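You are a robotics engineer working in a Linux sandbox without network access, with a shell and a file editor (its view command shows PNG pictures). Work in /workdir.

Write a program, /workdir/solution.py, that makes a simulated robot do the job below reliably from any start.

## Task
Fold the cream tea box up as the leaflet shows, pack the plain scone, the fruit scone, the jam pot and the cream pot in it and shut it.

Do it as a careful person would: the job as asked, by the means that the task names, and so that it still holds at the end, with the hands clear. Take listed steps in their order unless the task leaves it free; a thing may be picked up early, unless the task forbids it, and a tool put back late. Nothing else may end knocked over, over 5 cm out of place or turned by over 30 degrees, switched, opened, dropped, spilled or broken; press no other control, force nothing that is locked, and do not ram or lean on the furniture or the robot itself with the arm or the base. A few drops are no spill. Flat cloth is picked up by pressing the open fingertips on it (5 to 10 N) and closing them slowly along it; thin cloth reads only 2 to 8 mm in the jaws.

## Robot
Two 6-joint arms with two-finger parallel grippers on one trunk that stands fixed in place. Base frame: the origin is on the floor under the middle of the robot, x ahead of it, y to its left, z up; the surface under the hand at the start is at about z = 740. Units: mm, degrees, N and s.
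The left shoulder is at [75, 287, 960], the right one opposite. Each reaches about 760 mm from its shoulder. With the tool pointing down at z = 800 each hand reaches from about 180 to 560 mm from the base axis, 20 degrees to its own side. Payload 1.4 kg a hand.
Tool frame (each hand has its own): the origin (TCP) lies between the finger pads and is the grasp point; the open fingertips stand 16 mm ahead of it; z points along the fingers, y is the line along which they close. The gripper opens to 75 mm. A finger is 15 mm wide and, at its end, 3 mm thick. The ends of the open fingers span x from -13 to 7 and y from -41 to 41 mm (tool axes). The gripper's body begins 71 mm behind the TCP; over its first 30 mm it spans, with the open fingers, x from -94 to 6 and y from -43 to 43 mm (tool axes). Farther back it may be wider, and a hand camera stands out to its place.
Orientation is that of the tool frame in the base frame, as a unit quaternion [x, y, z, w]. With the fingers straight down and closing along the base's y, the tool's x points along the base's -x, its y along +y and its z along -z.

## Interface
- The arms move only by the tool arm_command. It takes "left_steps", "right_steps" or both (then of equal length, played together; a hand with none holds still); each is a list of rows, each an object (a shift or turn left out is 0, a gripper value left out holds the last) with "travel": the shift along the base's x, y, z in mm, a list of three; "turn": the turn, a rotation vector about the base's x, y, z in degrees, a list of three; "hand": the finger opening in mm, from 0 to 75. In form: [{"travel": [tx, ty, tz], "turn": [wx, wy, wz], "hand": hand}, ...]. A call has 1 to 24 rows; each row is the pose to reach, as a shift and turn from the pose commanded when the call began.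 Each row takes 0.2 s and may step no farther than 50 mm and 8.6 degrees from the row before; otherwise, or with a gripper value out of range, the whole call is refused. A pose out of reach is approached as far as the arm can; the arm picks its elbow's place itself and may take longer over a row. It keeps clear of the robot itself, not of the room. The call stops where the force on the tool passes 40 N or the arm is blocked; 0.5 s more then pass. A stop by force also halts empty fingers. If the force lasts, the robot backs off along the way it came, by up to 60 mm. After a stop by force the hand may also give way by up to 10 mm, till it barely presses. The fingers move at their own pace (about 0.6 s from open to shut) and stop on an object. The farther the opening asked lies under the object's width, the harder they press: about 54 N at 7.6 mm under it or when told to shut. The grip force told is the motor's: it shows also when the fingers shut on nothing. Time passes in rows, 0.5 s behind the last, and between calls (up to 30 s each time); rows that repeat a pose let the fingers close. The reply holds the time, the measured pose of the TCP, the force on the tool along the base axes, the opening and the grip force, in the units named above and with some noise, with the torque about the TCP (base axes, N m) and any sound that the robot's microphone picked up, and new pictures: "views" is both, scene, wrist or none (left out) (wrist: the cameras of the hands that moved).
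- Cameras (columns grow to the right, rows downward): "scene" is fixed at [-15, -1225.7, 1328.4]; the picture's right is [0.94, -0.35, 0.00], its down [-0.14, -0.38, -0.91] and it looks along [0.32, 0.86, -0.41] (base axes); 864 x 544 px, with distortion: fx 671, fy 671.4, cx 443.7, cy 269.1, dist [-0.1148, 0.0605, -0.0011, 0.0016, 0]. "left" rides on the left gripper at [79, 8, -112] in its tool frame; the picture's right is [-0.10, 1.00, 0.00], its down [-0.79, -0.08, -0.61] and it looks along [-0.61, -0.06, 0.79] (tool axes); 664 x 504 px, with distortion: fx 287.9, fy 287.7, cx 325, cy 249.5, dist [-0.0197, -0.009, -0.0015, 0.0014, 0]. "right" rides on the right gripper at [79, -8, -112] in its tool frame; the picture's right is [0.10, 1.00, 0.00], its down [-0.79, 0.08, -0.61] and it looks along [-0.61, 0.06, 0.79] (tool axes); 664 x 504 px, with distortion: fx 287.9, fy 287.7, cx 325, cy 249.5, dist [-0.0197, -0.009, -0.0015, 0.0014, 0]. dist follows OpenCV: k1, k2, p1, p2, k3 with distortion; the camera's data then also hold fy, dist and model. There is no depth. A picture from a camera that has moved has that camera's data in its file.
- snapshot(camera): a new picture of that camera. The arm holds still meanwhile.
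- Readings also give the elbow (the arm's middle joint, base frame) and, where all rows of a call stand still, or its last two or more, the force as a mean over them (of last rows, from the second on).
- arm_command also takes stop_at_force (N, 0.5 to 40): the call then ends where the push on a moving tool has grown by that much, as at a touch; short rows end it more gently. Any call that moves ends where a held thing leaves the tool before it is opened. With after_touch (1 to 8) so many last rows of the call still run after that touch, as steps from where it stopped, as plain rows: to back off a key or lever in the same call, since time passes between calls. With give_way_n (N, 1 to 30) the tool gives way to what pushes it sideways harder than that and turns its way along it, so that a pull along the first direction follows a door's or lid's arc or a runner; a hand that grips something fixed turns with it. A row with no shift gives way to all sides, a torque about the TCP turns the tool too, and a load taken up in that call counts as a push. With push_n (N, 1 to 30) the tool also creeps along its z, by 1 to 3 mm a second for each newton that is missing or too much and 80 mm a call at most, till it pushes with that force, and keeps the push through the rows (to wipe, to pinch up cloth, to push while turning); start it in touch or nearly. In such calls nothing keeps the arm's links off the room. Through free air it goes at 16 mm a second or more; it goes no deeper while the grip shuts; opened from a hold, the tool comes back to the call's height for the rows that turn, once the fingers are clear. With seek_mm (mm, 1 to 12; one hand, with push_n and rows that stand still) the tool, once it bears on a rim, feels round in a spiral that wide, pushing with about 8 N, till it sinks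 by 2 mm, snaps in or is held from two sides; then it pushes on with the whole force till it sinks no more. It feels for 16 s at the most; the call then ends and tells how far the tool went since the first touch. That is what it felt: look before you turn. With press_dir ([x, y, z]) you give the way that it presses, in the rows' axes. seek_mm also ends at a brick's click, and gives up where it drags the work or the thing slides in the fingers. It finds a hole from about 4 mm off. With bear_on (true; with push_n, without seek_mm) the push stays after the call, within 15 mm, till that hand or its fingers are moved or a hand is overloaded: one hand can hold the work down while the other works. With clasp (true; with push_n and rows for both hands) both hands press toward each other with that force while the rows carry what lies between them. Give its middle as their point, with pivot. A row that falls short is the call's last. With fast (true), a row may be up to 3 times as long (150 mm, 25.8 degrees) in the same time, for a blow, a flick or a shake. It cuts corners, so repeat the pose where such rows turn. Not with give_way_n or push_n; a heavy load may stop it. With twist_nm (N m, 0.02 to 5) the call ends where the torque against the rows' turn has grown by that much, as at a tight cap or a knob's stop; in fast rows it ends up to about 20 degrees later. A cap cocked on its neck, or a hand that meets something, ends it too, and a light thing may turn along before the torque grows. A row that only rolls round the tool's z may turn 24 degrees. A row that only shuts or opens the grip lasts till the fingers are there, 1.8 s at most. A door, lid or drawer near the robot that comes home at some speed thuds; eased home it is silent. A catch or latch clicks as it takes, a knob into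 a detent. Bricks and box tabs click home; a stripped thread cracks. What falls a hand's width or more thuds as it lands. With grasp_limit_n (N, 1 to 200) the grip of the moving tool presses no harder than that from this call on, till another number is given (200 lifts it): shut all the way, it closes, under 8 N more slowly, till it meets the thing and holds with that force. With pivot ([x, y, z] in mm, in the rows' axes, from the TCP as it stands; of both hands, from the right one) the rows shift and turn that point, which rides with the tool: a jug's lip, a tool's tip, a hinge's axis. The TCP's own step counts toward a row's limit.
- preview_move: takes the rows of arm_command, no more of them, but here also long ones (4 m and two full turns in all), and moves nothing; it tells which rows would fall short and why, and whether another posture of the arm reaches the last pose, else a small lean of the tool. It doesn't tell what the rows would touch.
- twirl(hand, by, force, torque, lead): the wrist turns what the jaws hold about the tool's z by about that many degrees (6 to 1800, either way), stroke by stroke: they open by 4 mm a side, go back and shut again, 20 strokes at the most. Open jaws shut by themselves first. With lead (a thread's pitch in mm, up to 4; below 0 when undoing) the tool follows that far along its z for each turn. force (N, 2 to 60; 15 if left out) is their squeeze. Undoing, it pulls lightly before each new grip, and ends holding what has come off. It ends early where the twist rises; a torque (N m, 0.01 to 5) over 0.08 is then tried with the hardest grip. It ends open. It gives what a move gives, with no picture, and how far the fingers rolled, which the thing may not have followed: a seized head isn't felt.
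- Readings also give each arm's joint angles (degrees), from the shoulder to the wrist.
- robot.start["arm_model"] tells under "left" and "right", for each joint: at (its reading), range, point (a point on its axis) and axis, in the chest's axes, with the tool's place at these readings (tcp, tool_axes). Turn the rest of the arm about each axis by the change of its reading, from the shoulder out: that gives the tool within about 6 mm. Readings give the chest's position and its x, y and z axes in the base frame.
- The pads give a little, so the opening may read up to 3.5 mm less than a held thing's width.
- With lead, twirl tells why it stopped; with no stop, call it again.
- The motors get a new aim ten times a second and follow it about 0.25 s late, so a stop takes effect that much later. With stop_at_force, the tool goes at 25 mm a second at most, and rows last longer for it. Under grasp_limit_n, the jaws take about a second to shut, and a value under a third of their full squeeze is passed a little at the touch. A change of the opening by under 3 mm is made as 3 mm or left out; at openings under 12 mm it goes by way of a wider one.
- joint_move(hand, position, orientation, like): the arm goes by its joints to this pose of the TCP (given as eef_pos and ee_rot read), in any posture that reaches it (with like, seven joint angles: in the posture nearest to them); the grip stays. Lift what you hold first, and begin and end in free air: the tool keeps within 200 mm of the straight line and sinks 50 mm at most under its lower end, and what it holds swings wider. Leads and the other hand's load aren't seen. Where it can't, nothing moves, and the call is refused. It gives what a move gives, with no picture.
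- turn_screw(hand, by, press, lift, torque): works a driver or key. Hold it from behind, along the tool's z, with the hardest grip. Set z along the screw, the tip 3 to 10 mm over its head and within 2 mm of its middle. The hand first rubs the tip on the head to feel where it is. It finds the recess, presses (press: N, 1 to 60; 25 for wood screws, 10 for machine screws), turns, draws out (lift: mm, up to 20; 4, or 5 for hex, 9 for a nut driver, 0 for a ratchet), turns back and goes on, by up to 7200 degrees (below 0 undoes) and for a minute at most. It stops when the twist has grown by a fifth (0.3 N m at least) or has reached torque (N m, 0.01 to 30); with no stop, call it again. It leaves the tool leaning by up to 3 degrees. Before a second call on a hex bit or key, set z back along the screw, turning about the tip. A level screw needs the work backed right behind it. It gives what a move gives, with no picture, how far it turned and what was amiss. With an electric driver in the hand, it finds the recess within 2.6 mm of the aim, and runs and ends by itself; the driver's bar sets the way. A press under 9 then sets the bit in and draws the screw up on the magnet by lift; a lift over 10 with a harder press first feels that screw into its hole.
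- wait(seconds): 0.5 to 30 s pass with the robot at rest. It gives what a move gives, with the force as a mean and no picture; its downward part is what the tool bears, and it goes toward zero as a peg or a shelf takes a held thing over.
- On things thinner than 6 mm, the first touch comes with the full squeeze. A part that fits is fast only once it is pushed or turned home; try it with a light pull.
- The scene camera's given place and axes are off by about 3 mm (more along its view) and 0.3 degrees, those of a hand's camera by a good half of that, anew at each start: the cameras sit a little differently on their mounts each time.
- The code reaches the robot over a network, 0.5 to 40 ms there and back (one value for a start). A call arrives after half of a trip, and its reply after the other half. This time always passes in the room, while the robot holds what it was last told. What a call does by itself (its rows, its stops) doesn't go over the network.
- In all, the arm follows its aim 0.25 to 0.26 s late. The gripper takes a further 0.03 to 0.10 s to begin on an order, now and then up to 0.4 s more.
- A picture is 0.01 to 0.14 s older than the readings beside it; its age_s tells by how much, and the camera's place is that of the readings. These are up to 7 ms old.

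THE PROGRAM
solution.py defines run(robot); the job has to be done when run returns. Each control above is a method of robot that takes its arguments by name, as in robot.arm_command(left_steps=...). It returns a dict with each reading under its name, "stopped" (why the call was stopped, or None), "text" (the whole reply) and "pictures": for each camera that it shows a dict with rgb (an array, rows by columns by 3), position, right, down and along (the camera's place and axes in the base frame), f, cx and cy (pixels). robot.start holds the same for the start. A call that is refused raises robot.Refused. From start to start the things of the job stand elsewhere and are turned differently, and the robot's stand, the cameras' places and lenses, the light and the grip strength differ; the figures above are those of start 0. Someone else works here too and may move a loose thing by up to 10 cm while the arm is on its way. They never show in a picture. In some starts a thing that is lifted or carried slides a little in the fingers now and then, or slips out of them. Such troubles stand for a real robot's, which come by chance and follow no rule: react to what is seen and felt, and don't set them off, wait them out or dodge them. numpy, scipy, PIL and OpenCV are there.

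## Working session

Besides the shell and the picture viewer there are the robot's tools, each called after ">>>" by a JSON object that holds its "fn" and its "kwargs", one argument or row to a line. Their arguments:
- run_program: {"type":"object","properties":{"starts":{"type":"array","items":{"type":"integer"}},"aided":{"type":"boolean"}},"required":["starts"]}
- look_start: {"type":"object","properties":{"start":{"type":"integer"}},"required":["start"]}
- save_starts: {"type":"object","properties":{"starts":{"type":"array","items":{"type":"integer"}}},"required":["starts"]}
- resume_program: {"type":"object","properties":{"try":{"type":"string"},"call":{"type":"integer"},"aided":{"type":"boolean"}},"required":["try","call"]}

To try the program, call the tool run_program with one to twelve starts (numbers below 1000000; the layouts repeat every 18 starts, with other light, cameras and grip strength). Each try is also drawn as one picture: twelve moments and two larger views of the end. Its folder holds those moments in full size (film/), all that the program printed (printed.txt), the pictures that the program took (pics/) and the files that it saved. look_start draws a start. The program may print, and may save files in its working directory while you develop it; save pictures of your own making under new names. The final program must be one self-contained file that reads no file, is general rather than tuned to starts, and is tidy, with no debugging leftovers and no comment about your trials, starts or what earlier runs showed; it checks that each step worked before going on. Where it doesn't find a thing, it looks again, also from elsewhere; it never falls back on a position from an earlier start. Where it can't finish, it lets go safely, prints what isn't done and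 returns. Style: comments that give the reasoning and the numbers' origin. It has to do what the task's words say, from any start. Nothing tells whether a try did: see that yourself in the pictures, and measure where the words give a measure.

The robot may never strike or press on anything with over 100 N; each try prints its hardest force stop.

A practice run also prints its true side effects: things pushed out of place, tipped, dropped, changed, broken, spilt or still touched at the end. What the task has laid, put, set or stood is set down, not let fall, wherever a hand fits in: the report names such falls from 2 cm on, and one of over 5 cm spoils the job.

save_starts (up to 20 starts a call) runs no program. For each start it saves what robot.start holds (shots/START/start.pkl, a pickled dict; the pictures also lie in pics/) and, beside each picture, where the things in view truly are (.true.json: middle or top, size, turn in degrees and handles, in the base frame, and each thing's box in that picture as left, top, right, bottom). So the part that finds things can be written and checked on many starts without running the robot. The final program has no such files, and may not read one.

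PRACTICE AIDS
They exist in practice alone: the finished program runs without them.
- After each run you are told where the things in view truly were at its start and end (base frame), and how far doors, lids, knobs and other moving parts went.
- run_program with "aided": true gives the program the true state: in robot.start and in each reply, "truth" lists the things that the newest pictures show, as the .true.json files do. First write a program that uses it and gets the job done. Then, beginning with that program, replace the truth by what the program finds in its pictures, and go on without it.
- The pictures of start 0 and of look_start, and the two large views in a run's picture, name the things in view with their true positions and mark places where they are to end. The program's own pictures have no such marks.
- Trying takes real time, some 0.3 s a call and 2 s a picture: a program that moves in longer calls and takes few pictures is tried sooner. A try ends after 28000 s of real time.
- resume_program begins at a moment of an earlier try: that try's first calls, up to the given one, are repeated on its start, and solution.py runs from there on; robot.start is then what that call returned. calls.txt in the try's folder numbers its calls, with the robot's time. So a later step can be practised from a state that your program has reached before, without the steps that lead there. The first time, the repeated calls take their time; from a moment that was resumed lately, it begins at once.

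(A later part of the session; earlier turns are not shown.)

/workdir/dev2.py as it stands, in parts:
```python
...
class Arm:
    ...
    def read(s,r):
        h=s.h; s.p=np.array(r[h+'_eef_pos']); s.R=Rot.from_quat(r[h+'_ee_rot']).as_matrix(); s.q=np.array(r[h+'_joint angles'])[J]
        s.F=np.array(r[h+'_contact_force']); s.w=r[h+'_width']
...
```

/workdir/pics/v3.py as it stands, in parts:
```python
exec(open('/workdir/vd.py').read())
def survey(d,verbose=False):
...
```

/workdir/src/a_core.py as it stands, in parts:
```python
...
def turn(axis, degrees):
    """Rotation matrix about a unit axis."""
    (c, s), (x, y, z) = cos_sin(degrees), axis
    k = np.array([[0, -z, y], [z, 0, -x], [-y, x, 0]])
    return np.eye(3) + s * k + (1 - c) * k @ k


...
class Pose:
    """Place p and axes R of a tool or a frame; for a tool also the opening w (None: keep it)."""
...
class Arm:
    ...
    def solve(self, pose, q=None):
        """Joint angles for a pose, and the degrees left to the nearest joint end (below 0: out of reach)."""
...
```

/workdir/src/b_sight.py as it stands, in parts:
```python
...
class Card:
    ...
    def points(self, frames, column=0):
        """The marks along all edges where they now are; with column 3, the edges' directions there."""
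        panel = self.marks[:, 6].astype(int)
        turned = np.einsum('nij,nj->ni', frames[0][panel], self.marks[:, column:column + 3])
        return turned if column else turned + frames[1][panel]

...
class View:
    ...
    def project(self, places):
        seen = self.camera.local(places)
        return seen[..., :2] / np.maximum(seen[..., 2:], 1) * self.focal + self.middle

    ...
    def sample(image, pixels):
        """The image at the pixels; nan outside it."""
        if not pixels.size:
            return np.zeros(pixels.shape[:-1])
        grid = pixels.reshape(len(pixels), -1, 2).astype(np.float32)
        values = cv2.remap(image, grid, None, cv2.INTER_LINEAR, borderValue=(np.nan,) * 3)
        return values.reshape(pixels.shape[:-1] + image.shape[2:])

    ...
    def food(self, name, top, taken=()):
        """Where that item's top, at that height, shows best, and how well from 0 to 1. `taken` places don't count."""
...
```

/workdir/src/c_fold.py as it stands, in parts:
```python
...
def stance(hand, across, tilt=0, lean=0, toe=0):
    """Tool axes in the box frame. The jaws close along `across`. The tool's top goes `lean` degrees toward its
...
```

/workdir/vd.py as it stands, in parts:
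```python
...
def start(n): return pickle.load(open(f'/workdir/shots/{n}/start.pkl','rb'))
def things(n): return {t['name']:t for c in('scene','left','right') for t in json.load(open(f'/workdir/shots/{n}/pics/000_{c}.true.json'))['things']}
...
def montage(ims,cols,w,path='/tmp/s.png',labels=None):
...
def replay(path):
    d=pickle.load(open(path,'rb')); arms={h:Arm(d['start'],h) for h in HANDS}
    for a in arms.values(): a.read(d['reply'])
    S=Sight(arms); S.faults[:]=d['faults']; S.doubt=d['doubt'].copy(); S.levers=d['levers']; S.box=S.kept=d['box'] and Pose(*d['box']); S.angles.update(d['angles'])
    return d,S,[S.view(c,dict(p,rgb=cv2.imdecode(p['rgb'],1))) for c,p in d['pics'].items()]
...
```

>>> {"fn": "run_program", "kwargs": {
  "starts": [109,110,113],
  "aided": true
}}

```text
start 109: the program ran to its end; ended at 132 s after 116 calls; force stops 0; side effects: none; picture: runs/077_start109/film.png
truly, at the start (base frame, mm): cream tea box middle [393.0, 63.0, 741.0], turned 176.0 degrees; plain scone middle [462.0, 432.0, 760.0], turned 13.0 degrees; cream tea box inside top [393.0, 61.0, 743.0], turned 176.0 degrees; fruit scone middle [375.0, 412.0, 760.0], turned 53.0 degrees; jam pot middle [516.0, -422.0, 760.0], turned 15.0 degrees; cream pot middle [492.0, -335.0, 759.0], turned 15.0 degrees; cream tea box right front ear middle [296.0, 183.0, 741.0], turned to -0.0 degrees (shut 90.0, open 0.0); cream tea box wall top middle [403.0, 198.0, 741.0], turned to 0.0 degrees (shut 90.0, open 0.0); cream tea box front wall middle [401.0, 173.0, 741.0], turned to -0.0 degrees (shut 90.0, open 0.0); cream tea box inner wall middle [405.0, 223.0, 741.0], turned to 0.0 degrees (shut 90.0, open 0.0); cream tea box right side middle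 [288.0, 71.0, 741.0], turned to 0.0 degrees (shut 90.0, open 0.0); cream tea box left front ear middle [507.0, 168.0, 741.0], turned to -0.0 degrees (shut 90.0, open 0.0); cream tea box left side middle [499.0, 55.0, 741.0], turned to 0.0 degrees (shut 90.0, open 0.0); cream tea box right back ear middle [280.0, -39.0, 741.0], turned to 0.0 degrees (shut 90.0, open 0.0); scone tray middle [419.0, 422.0, 745.0], turned 103.0 degrees; cream tea box back wall middle [385.0, -48.0, 741.0], turned to -0.0 degrees (shut 90.0, open 0.0)
truly, at the end (base frame, mm): cream tea box middle [393.0, 63.0, 741.0], turned 176.0 degrees; plain scone middle [431.0, 93.0, 758.0], turned -44.0 degrees; cream tea box inside top [393.0, 61.0, 743.0], turned 176.0 degrees; fruit scone middle [366.0, 99.0, 758.0], turned -6.0 degrees; jam pot middle [425.0, 26.0, 758.0], turned 36.0 degrees; cream pot middle [492.0, -335.0, 759.0], turned 15.0 degrees; preserves tray middle [504.0, -378.0, 745.0], turned 15.0 degrees; cream tea box lid flap middle [370.0, -253.0, 741.0], turned to 0.0 degrees (shut 90.0, open 0.0); cream tea box left lid wing middle [473.0, -163.0, 741.0], turned to 0.0 degrees (shut 90.0, open 0.0); cream tea box lid middle [377.0, -153.0, 741.0], turned to -0.0 degrees (shut 90.0, open 0.0); cream tea box inner wall middle [405.0, 223.0, 741.0], turned to -0.0 degrees (shut 90.0, open 0.0); cream tea box right front ear middle [296.0, 183.0, 741.0], turned to 0.0 degrees (shut 90.0, open 0.0); cream tea box wall top middle [403.0, 198.0, 741.0], turned to 0.0 degrees (shut 90.0, open 0.0); cream tea box front wall middle [401.0, 173.0, 741.0], turned to 0.0 degrees (shut 90.0, open 0.0); scone tray middle [419.0, 422.0, 745.0], turned 103.0 degrees; cream tea box right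 lid wing middle [281.0, -149.0, 741.0], turned to 0.0 degrees (shut 90.0, open 0.0)
truly, parts that move: cream tea box right front ear turns from 90 (shut) to 0 (open) degrees: -0 at the start, -0 to -0 on the way, 0 at the end; cream tea box wall top turns from 90 (shut) to 0 (open) degrees: 0 at the start, 0 to 0 on the way, 0 at the end; cream tea box front wall turns from 90 (shut) to 0 (open) degrees: -0 at the start, -0 to -0 on the way, 0 at the end; cream tea box inner wall turns from 90 (shut) to 0 (open) degrees: 0 at the start, 0 to 0 on the way, -0 at the end; cream tea box right side turns from 90 (shut) to 0 (open) degrees: 0 at the start, 0 to 0 on the way, 0 at the end; cream tea box left front ear turns from 90 (shut) to 0 (open) degrees: -0 at the start, -0 to -0 on the way, 0 at the end; cream tea box left side turns from 90 (shut) to 0 (open) degrees: 0 at the start, 0 to 0 on the way, 0 at the end; cream tea box right back ear turns from 90 (shut) to 0 (open) degrees: 0 at the start, 0 to 0 on the way, 0 at the end
uit [372. 408. 745.] sc 0.95 err[-7.3 -2.6] z745  
37 46s TAKE fruit scone
40 48s  see fruit [373. 409. 745.] sc 0.95 err[-6.6 -1.5] z745  
42 50s  see fruit [372. 409. 745.] sc 0.95 err[-6.9 -2.1] z745  
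45    bear z 58 w 41.6 [ 7.  3. -6.] tilt 0 
46    bear z 80 w 41.6 [ 4.  1. -7.] tilt 1 
48 59s    put  [91 93] box[395.9  60.9] -4.6 err[-0.2 -1. ] -0.4
49    bear z 75 w 41.6 [ 4.  1. -6.] tilt 1 
50    bear z 26 w 41.6 [ 4.  1. -7.] tilt 1 
54 67s  see fruit [367.  96. 743.] sc 0.92 err[-2.4 -1.7] z743  
59 72s  see jam p [ 509. -423.  745.] sc 0.69 err[-8.4  0.9] z745  
59 72s TAKE jam pot
62 74s  see jam p [ 516. -421.  745.] sc 0.88 err[-1.8  2.3] z745  
64 76s  see jam p [ 516. -421.  745.] sc 0.86 err[-1.9  2.2] z745  
67    bear z 58 w 38.7 [ 1. -1. -7.] tilt 0 
68    bear z 220 w 38.7 [ -0.   1. -10.] tilt 1 
70 88s    put  [93 88] box[396.4  61.7] -4.4 err[ 0.3 -0.2] -0.3
71    bear z 76 w 38.7 [ 1. -0. -5.] tilt 0 
72    bear z 26 w 38.7 [ 1. -1. -6.] tilt 1 
76 97s  see jam p [427.  27. 743.] sc 0.84 err[-1.2  1.9] z743  
79 101s  see cream [ 487. -338.  745.] sc 0.77 err[-7.  -1.1] z745  
79 101s TAKE cream pot
82 103s  see cream [ 489. -336.  745.] sc 0.61 err[-5.5  0.5] z745  
84 105s  see cream None sc 0.38   
pack the cream pot: the cream pot has gone
87 108s  see cream [ 488. -337.  745.] sc 0.78 err[-6.3 -0.4] z745  
87 108s TAKE cream pot
90 110s  see cream [ 489. -336.  745.] sc 0.65 err[-5.1  0.7] z745  
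92 112s  see cream None sc 0.38   
pack the cream pot: the cream pot has gone
95 114s  see cream [ 487. -337.  745.] sc 0.80 err[-6.8 -0.3] z745  
95 114s TAKE cream pot
98 117s  see cream [ 489. -336.  745.] sc 0.65 err[-5.1  0.3] z745  
100 119s  see cream None sc 0.38   
pack the cream pot: the cream pot has gone
103 121s  see cream [ 487. -336.  745.] sc 0.78 err[-6.9 -0. ] z745  
103 121s TAKE cream pot
106 124s  see cream [ 489. -336.  745.] sc 0.63 err[-5.3  0.5] z745  
108 126s  see cream None sc 0.39   
pack the cream pot: the cream pot has gone
111 128s  see cream [ 487. -337.  745.] sc 0.76 err[-7. -1.] z745  
111 128s TAKE cream pot
114 131s  see cream [ 489. -335.  745.] sc 0.60 err[-5.4  0.9] z745  
116 132s  see cream None sc 0.38   
pack the cream pot: the cream pot has gone
Traceback (most recent call last):
  File "solution.py", line 7, in run
    d.pack()
    ~~~~~~^^
  File "/workdir/src/e_job.py", line 137, in pack
    raise Trouble(f'could not pack the {name}')
<run_path>.Trouble: could not pack the cream pot

start 110: the program ran to its end; ended at 176 s after 180 calls; force stops 0; side effects: ct jam was dropped, not set down; jam pot was let fall 19 cm into its place; picture: runs/077_start110/film.png
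truly, at the start (base frame, mm): cream tea box middle [458.0, 111.0, 741.0], turned 142.0 degrees; plain scone middle [541.0, 491.0, 760.0], turned 151.0 degrees; cream tea box inside top [457.0, 109.0, 743.0], turned 142.0 degrees; fruit scone middle [620.0, 447.0, 760.0], turned -169.0 degrees; jam pot middle [561.0, -283.0, 760.0], turned 177.0 degrees; cream pot middle [555.0, -373.0, 759.0], turned 177.0 degrees; cream tea box right side middle [374.0, 175.0, 741.0], turned to 0.0 degrees (shut 90.0, open 0.0); cream tea box right front ear middle [443.0, 264.0, 741.0], turned to 0.0 degrees (shut 90.0, open 0.0); cream tea box right back ear middle [307.0, 88.0, 741.0], turned to 0.0 degrees (shut 90.0, open 0.0); cream tea box front wall middle [525.0, 198.0, 741.0], turned to -0.0 degrees (shut 90.0, open 0.0); cream tea box wall top middle [541.0, 218.0, 741.0], turned to -0.0 degrees (shut 90.0, open 0.0); cream tea box back wall middle [390.0, 23.0, 741.0], turned to -0.0 degrees (shut 90.0, open 0.0); cream tea box inner wall middle [556.0, 237.0, 741.0], turned to 0.0 degrees (shut 90.0, open 0.0); cream tea box right lid wing middle [247.0, -4.0, 741.0], turned to 0.0 degrees (shut 90.0, open 0.0); cream tea box left side middle [541.0, 46.0, 741.0], turned to 0.0 degrees (shut 90.0, open 0.0); cream tea box lid middle [325.0, -60.0, 741.0], turned to -0.0 degrees (shut 90.0, open 0.0)
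truly, at the end (base frame, mm): cream tea box middle [458.0, 111.0, 742.0], turned 142.0 degrees; plain scone middle [507.0, 113.0, 758.0], turned 56.0 degrees; cream tea box inside top [457.0, 109.0, 743.0], turned 142.0 degrees; fruit scone middle [456.0, 152.0, 758.0], turned 104.0 degrees; jam pot middle [512.0, -142.0, 760.0], turned -160.0 degrees; cream pot middle [555.0, -373.0, 759.0], turned 177.0 degrees; cream tea box right side middle [374.0, 175.0, 742.0], turned to 0.0 degrees (shut 90.0, open 0.0); cream tea box right back ear middle [307.0, 88.0, 742.0], turned to 0.0 degrees (shut 90.0, open 0.0); cream tea box back wall middle [390.0, 23.0, 742.0], turned to -0.0 degrees (shut 90.0, open 0.0); cream tea box right front ear middle [443.0, 264.0, 742.0], turned to 0.0 degrees (shut 90.0, open 0.0); cream tea box right lid wing middle [247.0, -4.0, 741.0], turned to -0.0 degrees (shut 90.0, open 0.0); cream tea box lid flap middle [263.0, -140.0, 741.0], turned to -0.0 degrees (shut 90.0, open 0.0); cream tea box left lid wing middle [399.0, -121.0, 742.0], turned to 0.0 degrees (shut 90.0, open 0.0); cream tea box front wall middle [525.0, 198.0, 742.0], turned to 0.0 degrees (shut 90.0, open 0.0); cream tea box lid middle [325.0, -60.0, 742.0], turned to -0.0 degrees (shut 90.0, open 0.0); cream tea box wall top middle [541.0, 218.0, 742.0], turned to 0.0 degrees (shut 90.0, open 0.0)
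truly, parts that move: cream tea box right side turns from 90 (shut) to 0 (open) degrees: 0 at the start, 0 to 0 on the way, 0 at the end; cream tea box right front ear turns from 90 (shut) to 0 (open) degrees: 0 at the start, 0 to 0 on the way, 0 at the end; cream tea box right back ear turns from 90 (shut) to 0 (open) degrees: 0 at the start, 0 to 0 on the way, 0 at the end; cream tea box front wall turns from 90 (shut) to 0 (open) degrees: -0 at the start, -0 to -0 on the way, 0 at the end; cream tea box wall top turns from 90 (shut) to 0 (open) degrees: -0 at the start, -0 to -0 on the way, 0 at the end; cream tea box back wall turns from 90 (shut) to 0 (open) degrees: -0 at the start, -0 to -0 on the way, -0 at the end; cream tea box inner wall turns from 90 (shut) to 0 (open) degrees: 0 at the start, 0 to 0 on the way, 0 at the end; cream tea box right lid wing turns from 90 (shut) to 0 (open) degrees: 0 at the start, 0 to 0 on the way, -0 at the end
bear z 75 w 42.3 [ 5. -5. -6.] tilt 0 
50    bear z 25 w 42.3 [ 5. -4. -6.] tilt 0 
54 70s  see fruit [437. 153. 743.] sc 0.88 err[-3.5 -1.7] z743  
59 75s  see jam p [ 540. -280.  745.] sc 0.70 err[-10.6  -1.4] z745  
59 75s TAKE jam pot
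62 78s  see jam p [ 550. -279.  745.] sc 0.89 err[-0.4 -0.6] z745  
64 80s  see jam p [ 551. -278.  745.] sc 0.83 err[0.9 0.4] z745  
67    bear z 56 w 37.8 [-2.  0. -7.] tilt 0 
   ! 68 arm_command ['right hand out of reach, approached as far as the arm can: row 15 (row 15: joint 4 at its end (1 is at the shoulder); short by 19.0 mm and 2.0 degrees)']
68    bear z 221 w 37.8 [-12.   2. -12.] tilt 2 
pack the jam pot: the right hand could not get there
   ! 70 arm_command ['heard: thud']
73 95s  see jam p None sc 0.14   TILT87
76 96s  see jam p None sc 0.14   TILT87
79 99s  see jam p None sc 0.18   TILT87
82 101s  see jam p None sc 0.26   TILT87
87 106s  see jam p None sc 0.11   TILT87
90 107s  see jam p None sc 0.10   TILT87
93 109s  see jam p None sc 0.11   TILT87
96 112s  see jam p None sc 0.17   TILT87
pack the jam pot: the jam pot is not to be seen
101 116s  see jam p None sc 0.13   TILT87
104 118s  see jam p None sc 0.13   TILT87
107 120s  see jam p None sc 0.18   TILT87
110 123s  see jam p None sc 0.25   TILT87
115 127s  see jam p None sc 0.11   TILT87
118 129s  see jam p None sc 0.10   TILT87
121 131s  see jam p None sc 0.11   TILT87
124 133s  see jam p None sc 0.23   TILT87
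pack the jam pot: the jam pot is not to be seen
129 138s  see jam p None sc 0.13   TILT87
132 140s  see jam p None sc 0.12   TILT87
135 142s  see jam p None sc 0.17   TILT87
138 144s  see jam p None sc 0.26   TILT87
143 149s  see jam p None sc 0.11   TILT87
146 150s  see jam p None sc 0.09   TILT87
149 152s  see jam p None sc 0.11   TILT87
152 155s  see jam p None sc 0.22   TILT87
pack the jam pot: the jam pot is not to be seen
157 159s  see jam p None sc 0.14   TILT87
160 161s  see jam p None sc 0.13   TILT87
163 163s  see jam p None sc 0.18   TILT87
166 166s  see jam p None sc 0.26   TILT87
171 170s  see jam p None sc 0.11   TILT87
174 172s  see jam p None sc 0.09   TILT87
177 174s  see jam p None sc 0.11   TILT87
180 176s  see jam p None sc 0.19   TILT87
pack the jam pot: the jam pot is not to be seen
Traceback (most recent call last):
  File "solution.py", line 7, in run
    d.pack()
    ~~~~~~^^
  File "/workdir/src/e_job.py", line 137, in pack
    raise Trouble(f'could not pack the {name}')
<run_path>.Trouble: could not pack the jam pot

start 113: the program ran to its end; ended at 116 s after 100 calls; force stops 0; side effects: ct plain is still touched; picture: runs/077_start113/film.png
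truly, at the start (base frame, mm): cream tea box middle [485.0, -126.0, 741.0], turned -176.0 degrees; plain scone middle [474.0, 262.0, 760.0], turned 147.0 degrees; cream tea box inside top [485.0, -128.0, 743.0], turned -176.0 degrees; fruit scone middle [550.0, 213.0, 760.0], turned -173.0 degrees; jam pot middle [330.0, -477.0, 760.0], turned -113.0 degrees; cream pot middle [413.0, -512.0, 759.0], turned -113.0 degrees; cream tea box right back ear middle [387.0, -242.0, 741.0], turned to 0.0 degrees (shut 90.0, open 0.0); cream tea box right side middle [379.0, -133.0, 741.0], turned to 0.0 degrees (shut 90.0, open 0.0); cream tea box right lid wing middle [403.0, -351.0, 741.0], turned to 0.0 degrees (shut 90.0, open 0.0); cream tea box back wall middle [492.0, -237.0, 741.0], turned to -0.0 degrees (shut 90.0, open 0.0); scone tray middle [512.0, 237.0, 745.0], turned -123.0 degrees; cream tea box right front ear middle [372.0, -20.0, 741.0], turned to -0.0 degrees (shut 90.0, open 0.0); cream tea box lid middle [498.0, -342.0, 741.0], turned to 0.0 degrees (shut 90.0, open 0.0); cream tea box front wall middle [478.0, -15.0, 741.0], turned to -0.0 degrees (shut 90.0, open 0.0); preserves tray middle [372.0, -494.0, 745.0], turned -113.0 degrees; cream tea box left back ear middle [597.0, -229.0, 741.0], turned to 0.0 degrees (shut 90.0, open 0.0)
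truly, at the end (base frame, mm): cream tea box middle [485.0, -126.0, 742.0], turned -176.0 degrees; plain scone middle [477.0, -39.0, 801.0], turned 136.0 degrees; cream tea box inside top [485.0, -128.0, 743.0], turned -176.0 degrees; fruit scone middle [531.0, 56.0, 758.0], turned 128.0 degrees; jam pot middle [330.0, -477.0, 760.0], turned -113.0 degrees; cream pot middle [413.0, -512.0, 759.0], turned -113.0 degrees; cream tea box front wall middle [478.0, -16.0, 741.0], turned to -0.0 degrees (shut 90.0, open 0.0); cream tea box wall top middle [476.0, 9.0, 741.0], turned to 0.0 degrees (shut 90.0, open 0.0); cream tea box inner wall middle [475.0, 34.0, 741.0], turned to 0.0 degrees (shut 90.0, open 0.0); cream tea box right front ear middle [372.0, -20.0, 742.0], turned to 0.0 degrees (shut 90.0, open 0.0); cream tea box left front ear middle [583.0, -7.0, 742.0], turned to 0.0 degrees (shut 90.0, open 0.0); cream tea box right side middle [379.0, -133.0, 742.0], turned to -0.0 degrees (shut 90.0, open 0.0); cream tea box left side middle [590.0, -119.0, 742.0], turned to 0.0 degrees (shut 90.0, open 0.0); cream tea box back wall middle [492.0, -237.0, 742.0], turned to -0.0 degrees (shut 90.0, open 0.0); box leaflet middle [705.0, -105.0, 873.0], turned -86.0 degrees; cream tea box right back ear middle [386.0, -243.0, 742.0], turned to 0.0 degrees (shut 90.0, open 0.0)
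truly, parts that move: cream tea box right back ear turns from 90 (shut) to 0 (open) degrees: 0 at the start, 0 to 0 on the way, 0 at the end; cream tea box right side turns from 90 (shut) to 0 (open) degrees: 0 at the start, 0 to 0 on the way, -0 at the end; cream tea box right lid wing turns from 90 (shut) to 0 (open) degrees: 0 at the start, 0 to 0 on the way, 0 at the end; cream tea box back wall turns from 90 (shut) to 0 (open) degrees: -0 at the start, -0 to -0 on the way, -0 at the end; cream tea box right front ear turns from 90 (shut) to 0 (open) degrees: -0 at the start, -0 to -0 on the way, 0 at the end; cream tea box lid turns from 90 (shut) to 0 (open) degrees: 0 at the start, 0 to 0 on the way, 0 at the end; cream tea box front wall turns from 90 (shut) to 0 (open) degrees: -0 at the start, -0 to -0 on the way, -0 at the end; cream tea box left back ear turns from 90 (shut) to 0 (open) degrees: 0 at the start, 0 to 0 on the way, 0 at the end

36 44s  see plain [534. 215. 745.] sc 0.77 err[ 45.1 222.6] z743  
39    bear z 57 w 42.6 [ -45. -222.  -39.] tilt 0 
   ! 40 arm_command ["left hand out of reach, approached as far as the arm can: row 10 (row 10: the arm can't take that pose from this posture; short by 28.0 mm and 2.0 degrees)"]
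40    bear z 83 w 42.6 [-32.  -3. -65.] tilt 0 
pack the plain scone: the left hand could not get there
45 58s  see plain None sc 0.22   
48 60s  see plain None sc 0.26   
51 62s  see plain [487.  -4. 740.] sc 0.96 err[-1.6  3.4] z743  
51 62s TAKE plain scone
54 65s  see plain [487. -12. 740.] sc 0.98 err[-2.3 -5.1] z743  
56 67s  see plain [485. -14. 740.] sc 0.98 err[-3.6 -6.8] z743  
59    bear z 53 w 43.5 [ 3.  6. -4.] tilt 0 
   ! 60 arm_command ["left hand out of reach, approached as far as the arm can: row 3 (row 3: the arm can't take that pose from this posture; short by 25.0 mm and 2.0 degrees)"]
60    bear z 83 w 43.5 [-13.  18. -22.] tilt 2 
pack the plain scone: the left hand could not get there
65 79s  see plain None sc 0.25   
68 81s  see plain None sc 0.24   
71 83s  see plain [469.  -6. 740.] sc 0.97 err[-2.4  3.3] z743  
71 83s TAKE plain scone
74 86s  see plain [467. -14. 740.] sc 0.98 err[-3.8 -4.1] z743  
76 88s  see plain [466. -15. 740.] sc 0.97 err[-4.6 -5.2] z743  
79    bear z 52 w 43.5 [ 5.  6. -4.] tilt 0 
   ! 80 arm_command ["left hand out of reach, approached as far as the arm can: row 3 (row 3: the arm can't take that pose from this posture; short by 17.0 mm and 2.0 degrees)"]
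80    bear z 83 w 43.5 [-11.  18. -22.] tilt 2 
pack the plain scone: the left hand could not get there
85 100s  see plain None sc 0.24   
88 102s  see plain None sc 0.25   
91 104s  see plain [465. -16. 740.] sc 0.97 err[-0.8  4.5] z743  
91 104s TAKE plain scone
94 107s  see plain [462. -24. 740.] sc 0.98 err[-3.1 -3.8] z743  
96 109s  see plain [461. -26. 740.] sc 0.98 err[-4.4 -5.7] z743  
99    bear z 52 w 43.5 [ 3.  7. -4.] tilt 0 
   ! 100 arm_command ["left hand out of reach, approached as far as the arm can: row 3 (row 3: the arm can't take that pose from this posture; short by 21.0 mm and 2.0 degrees)"]
100    bear z 82 w 43.5 [-13.  21. -21.] tilt 2 
pack the plain scone: the left hand could not get there
Traceback (most recent call last):
  File "solution.py", line 7, in run
    d.pack()
    ~~~~~~^^
  File "/workdir/src/e_job.py", line 137, in pack
    raise Trouble(f'could not pack the {name}')
<run_path>.Trouble: could not pack the plain scone
```

```bash
cd /workdir; cat > /tmp/b.py <<'E'
exec(open('/workdir/vd.py').read())
ims=[]
for f,n in (('0079','cream pot'),('0082','cream pot'),('0084','cream pot'),('0064','jam pot'),('0042','fruit scone')):
    d,S,V=replay(f'runs/077_start109/look_{f}.pkl'); v=V[0]; p,s=v.food(n,745+FOOD[n].height)
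    g=np.stack(np.meshgrid(np.arange(-50,50,.5),np.arange(-50,50,.5),0,indexing='ij'),-1)[:,:,0]; uv=v.project(p+g)
    a=np.nan_to_num(v.sample(v.rgb,uv)).clip(0,255).astype(np.uint8); cv2.circle(a,(100,100),2*FOOD[n].radius,(0,255,0),1); ims.append(a)
    rad=np.hypot(g[...,0],g[...,1]); print(f,round(s,2),[np.array([np.nanmedian(v.sample(im,uv)[(rad>=r-.5)&(rad<r+.5)]) for r in range(14,28,1)]) for im in (v.hue,v.tint)])
ims.append(v.rgb.clip(0,255).astype(np.uint8))
montage(ims,6,280)
exec(open('/workdir/src/c_fold.py').read())
A={h:Arm(start(0),h) for h in HANDS}
def facing(h,p,lean,sw=0): x,y,_=p-A[h].points[0]; return turn(Z,math.degrees(math.atan2(y,x))+sw)@stance(h,Y,0,lean)
out=[]
for n in range(18):
    T=things(n); o=[]
    for k,f in FOOD.items():
        p=vec(*T[k]['centre'][:2],766)
        ok=[a for a in range(0,50,5) if min(A[f.hand].solve(Pose(p+z*Z,facing(f.hand,p,a)))[1] for z in (0,65))>6]; o.append(f'{np.linalg.norm((p-A[f.hand].points[0])[:2]):.0f}:{ok[0]}-{ok[-1]}')
    out.append(f'{n} '+' '.join(o))
print(' | '.join(out))
for h,xy in (('right',(430,-10)),('right',(365,-10)),('right',(430,65)),('right',(400,-330)),('left',(430,50)),('left',(365,50)),('left',(430,-5))):
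    print(h,xy,{z:[a for a in range(0,50,5) if A[h].solve(Pose((*xy,740+z),turn(Z,10 if h=='right' else -35)@stance(h,Y,0,a)))[1]>5] for z in ((25,120,225) if h=='right' else (25,85))})
E
python3 /tmp/b.py | sed 's/array//g; s/, dtype=float32//g; s/ \+/ /g'
```

```text
0079 0.72 [([1.34, 1.33, 1.31, 1.28, 1.24, 1.2 , 1.18, 1.17, 1.18, 1.21, 1.25, 1.3 , 1.36, 1.41]), ([1.75, 1.69, 1.58, 1.43, 1.25, 1.05, 0.9 , 0.85, 0.93, 1.07, 1.23, 1.47, 1.68, 1.86])]
0082 0.56 [([1.26, 1.26, 1.26, 1.24, 1.17, 1.09, 1.08, 1.08, 1.11, 1.18, 1.3 , 1.47, 1.55, 1.57]), ([1.66, 1.67, 1.66, 1.55, 1.13, 0.69, 0.58, 0.61, 0.72, 1.03, 1.53, 2.17, 2.46, 2.53])]
0084 0.35 [([1.21, 1.21, 1.21, 1.19, 1.1 , 1.04, 1.04, 1.04, 1.07, 1.13, 1.27, 1.47, 1.56, 1.57]), ([1.56, 1.55, 1.54, 1.4 , 0.91, 0.54, 0.52, 0.56, 0.66, 0.92, 1.48, 2.15, 2.43, 2.46])]
0064 0.77 [([1.15, 0.85, 0.4 , 0.32, 0.36, 0.54, 1.02, 1.41, 1.55, 1.56, 1.56, 1.56, 1.56, 1.56]), ([1.52, 1.09, 0.43, 0.35, 0.44, 0.75, 1.59, 2.24, 2.45, 2.48, 2.49, 2.49, 2.49, 2.48])]
0042 0.96 [([0.79, 0.79, 0.8 , 0.81, 0.81, 0.81, 0.81, 0.82, 0.85, 0.99, 1.19, 1.44, 1.54, 1.56]), ([0.56, 0.58, 0.6 , 0.62, 0.62, 0.61, 0.61, 0.62, 0.71, 0.94, 1.58, 2.2 , 2.43, 2.49])]
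0 390:0-45 470:0-45 435:0-45 372:0-45 | 1 423:0-45 334:0-45 472:0-45 433:0-45 | 2 517:10-45 578:25-45 501:10-45 501:10-45 | 3 382:0-45 472:0-45 352:0-45 368:0-45 | 4 374:0-45 454:0-45 482:5-45 521:10-45 | 5 416:0-45 498:5-45 323:0-45 412:0-45 | 6 289:0-45 344:0-45 379:0-45 457:0-45 | 7 364:0-45 427:0-45 334:0-45 411:0-45 | 8 475:0-45 563:20-45 578:25-45 509:10-45 | 9 439:0-45 503:10-45 309:0-45 390:0-45 | 10 459:0-45 369:0-45 377:0-45 364:0-45 | 11 435:0-45 367:0-45 512:10-45 526:15-45 | 12 304:0-45 336:0-45 412:0-45 479:5-45 | 13 485:5-45 396:0-45 450:0-45 398:0-45 | 14 308:0-45 376:0-45 433:0-45 351:0-45 | 15 253:0-40 326:0-45 262:0-40 347:0-45 | 16 363:0-45 378:0-45 511:10-45 423:0-45 | 17 448:0-45 369:0-45 339:0-45 301:0-45
right (430, -10) {25: [0, 5, 10, 15, 20, 25, 30, 35, 40, 45], 120: [0, 5, 10, 15, 20, 25, 30, 35, 40, 45], 225: [15, 20, 25, 30, 35, 40, 45]}
right (365, -10) {25: [0, 5, 10, 15, 20, 25, 30, 35, 40, 45], 120: [0, 5, 10, 15, 20, 25, 30, 35, 40, 45], 225: [5, 10, 15, 20, 25, 30, 35, 40, 45]}
right (430, 65) {25: [10, 15, 20, 25, 30, 35, 40, 45], 120: [15, 20, 25, 30, 35, 40, 45], 225: [25, 30, 35, 40, 45]}
right (400, -330) {25: [0, 5, 10, 15, 20, 25, 30, 35, 40, 45], 120: [0, 5, 10, 15, 20, 25, 30, 35, 40, 45], 225: [0, 5, 10, 15, 20, 25, 30, 35, 40, 45]}
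left (430, 50) {25: [0, 5, 10, 15, 20, 25, 30, 35, 40, 45], 85: [0, 5, 10, 15, 20, 25, 30, 35, 40, 45]}
left (365, 50) {25: [0, 5, 10, 15, 20, 25, 30, 35, 40, 45], 85: [0, 5, 10, 15, 20, 25, 30, 35, 40, 45]}
left (430, -5) {25: [0, 5, 10, 15, 20, 25, 30, 35, 40, 45], 85: [0, 5, 10, 15, 20, 25, 30, 35, 40, 45]}
```

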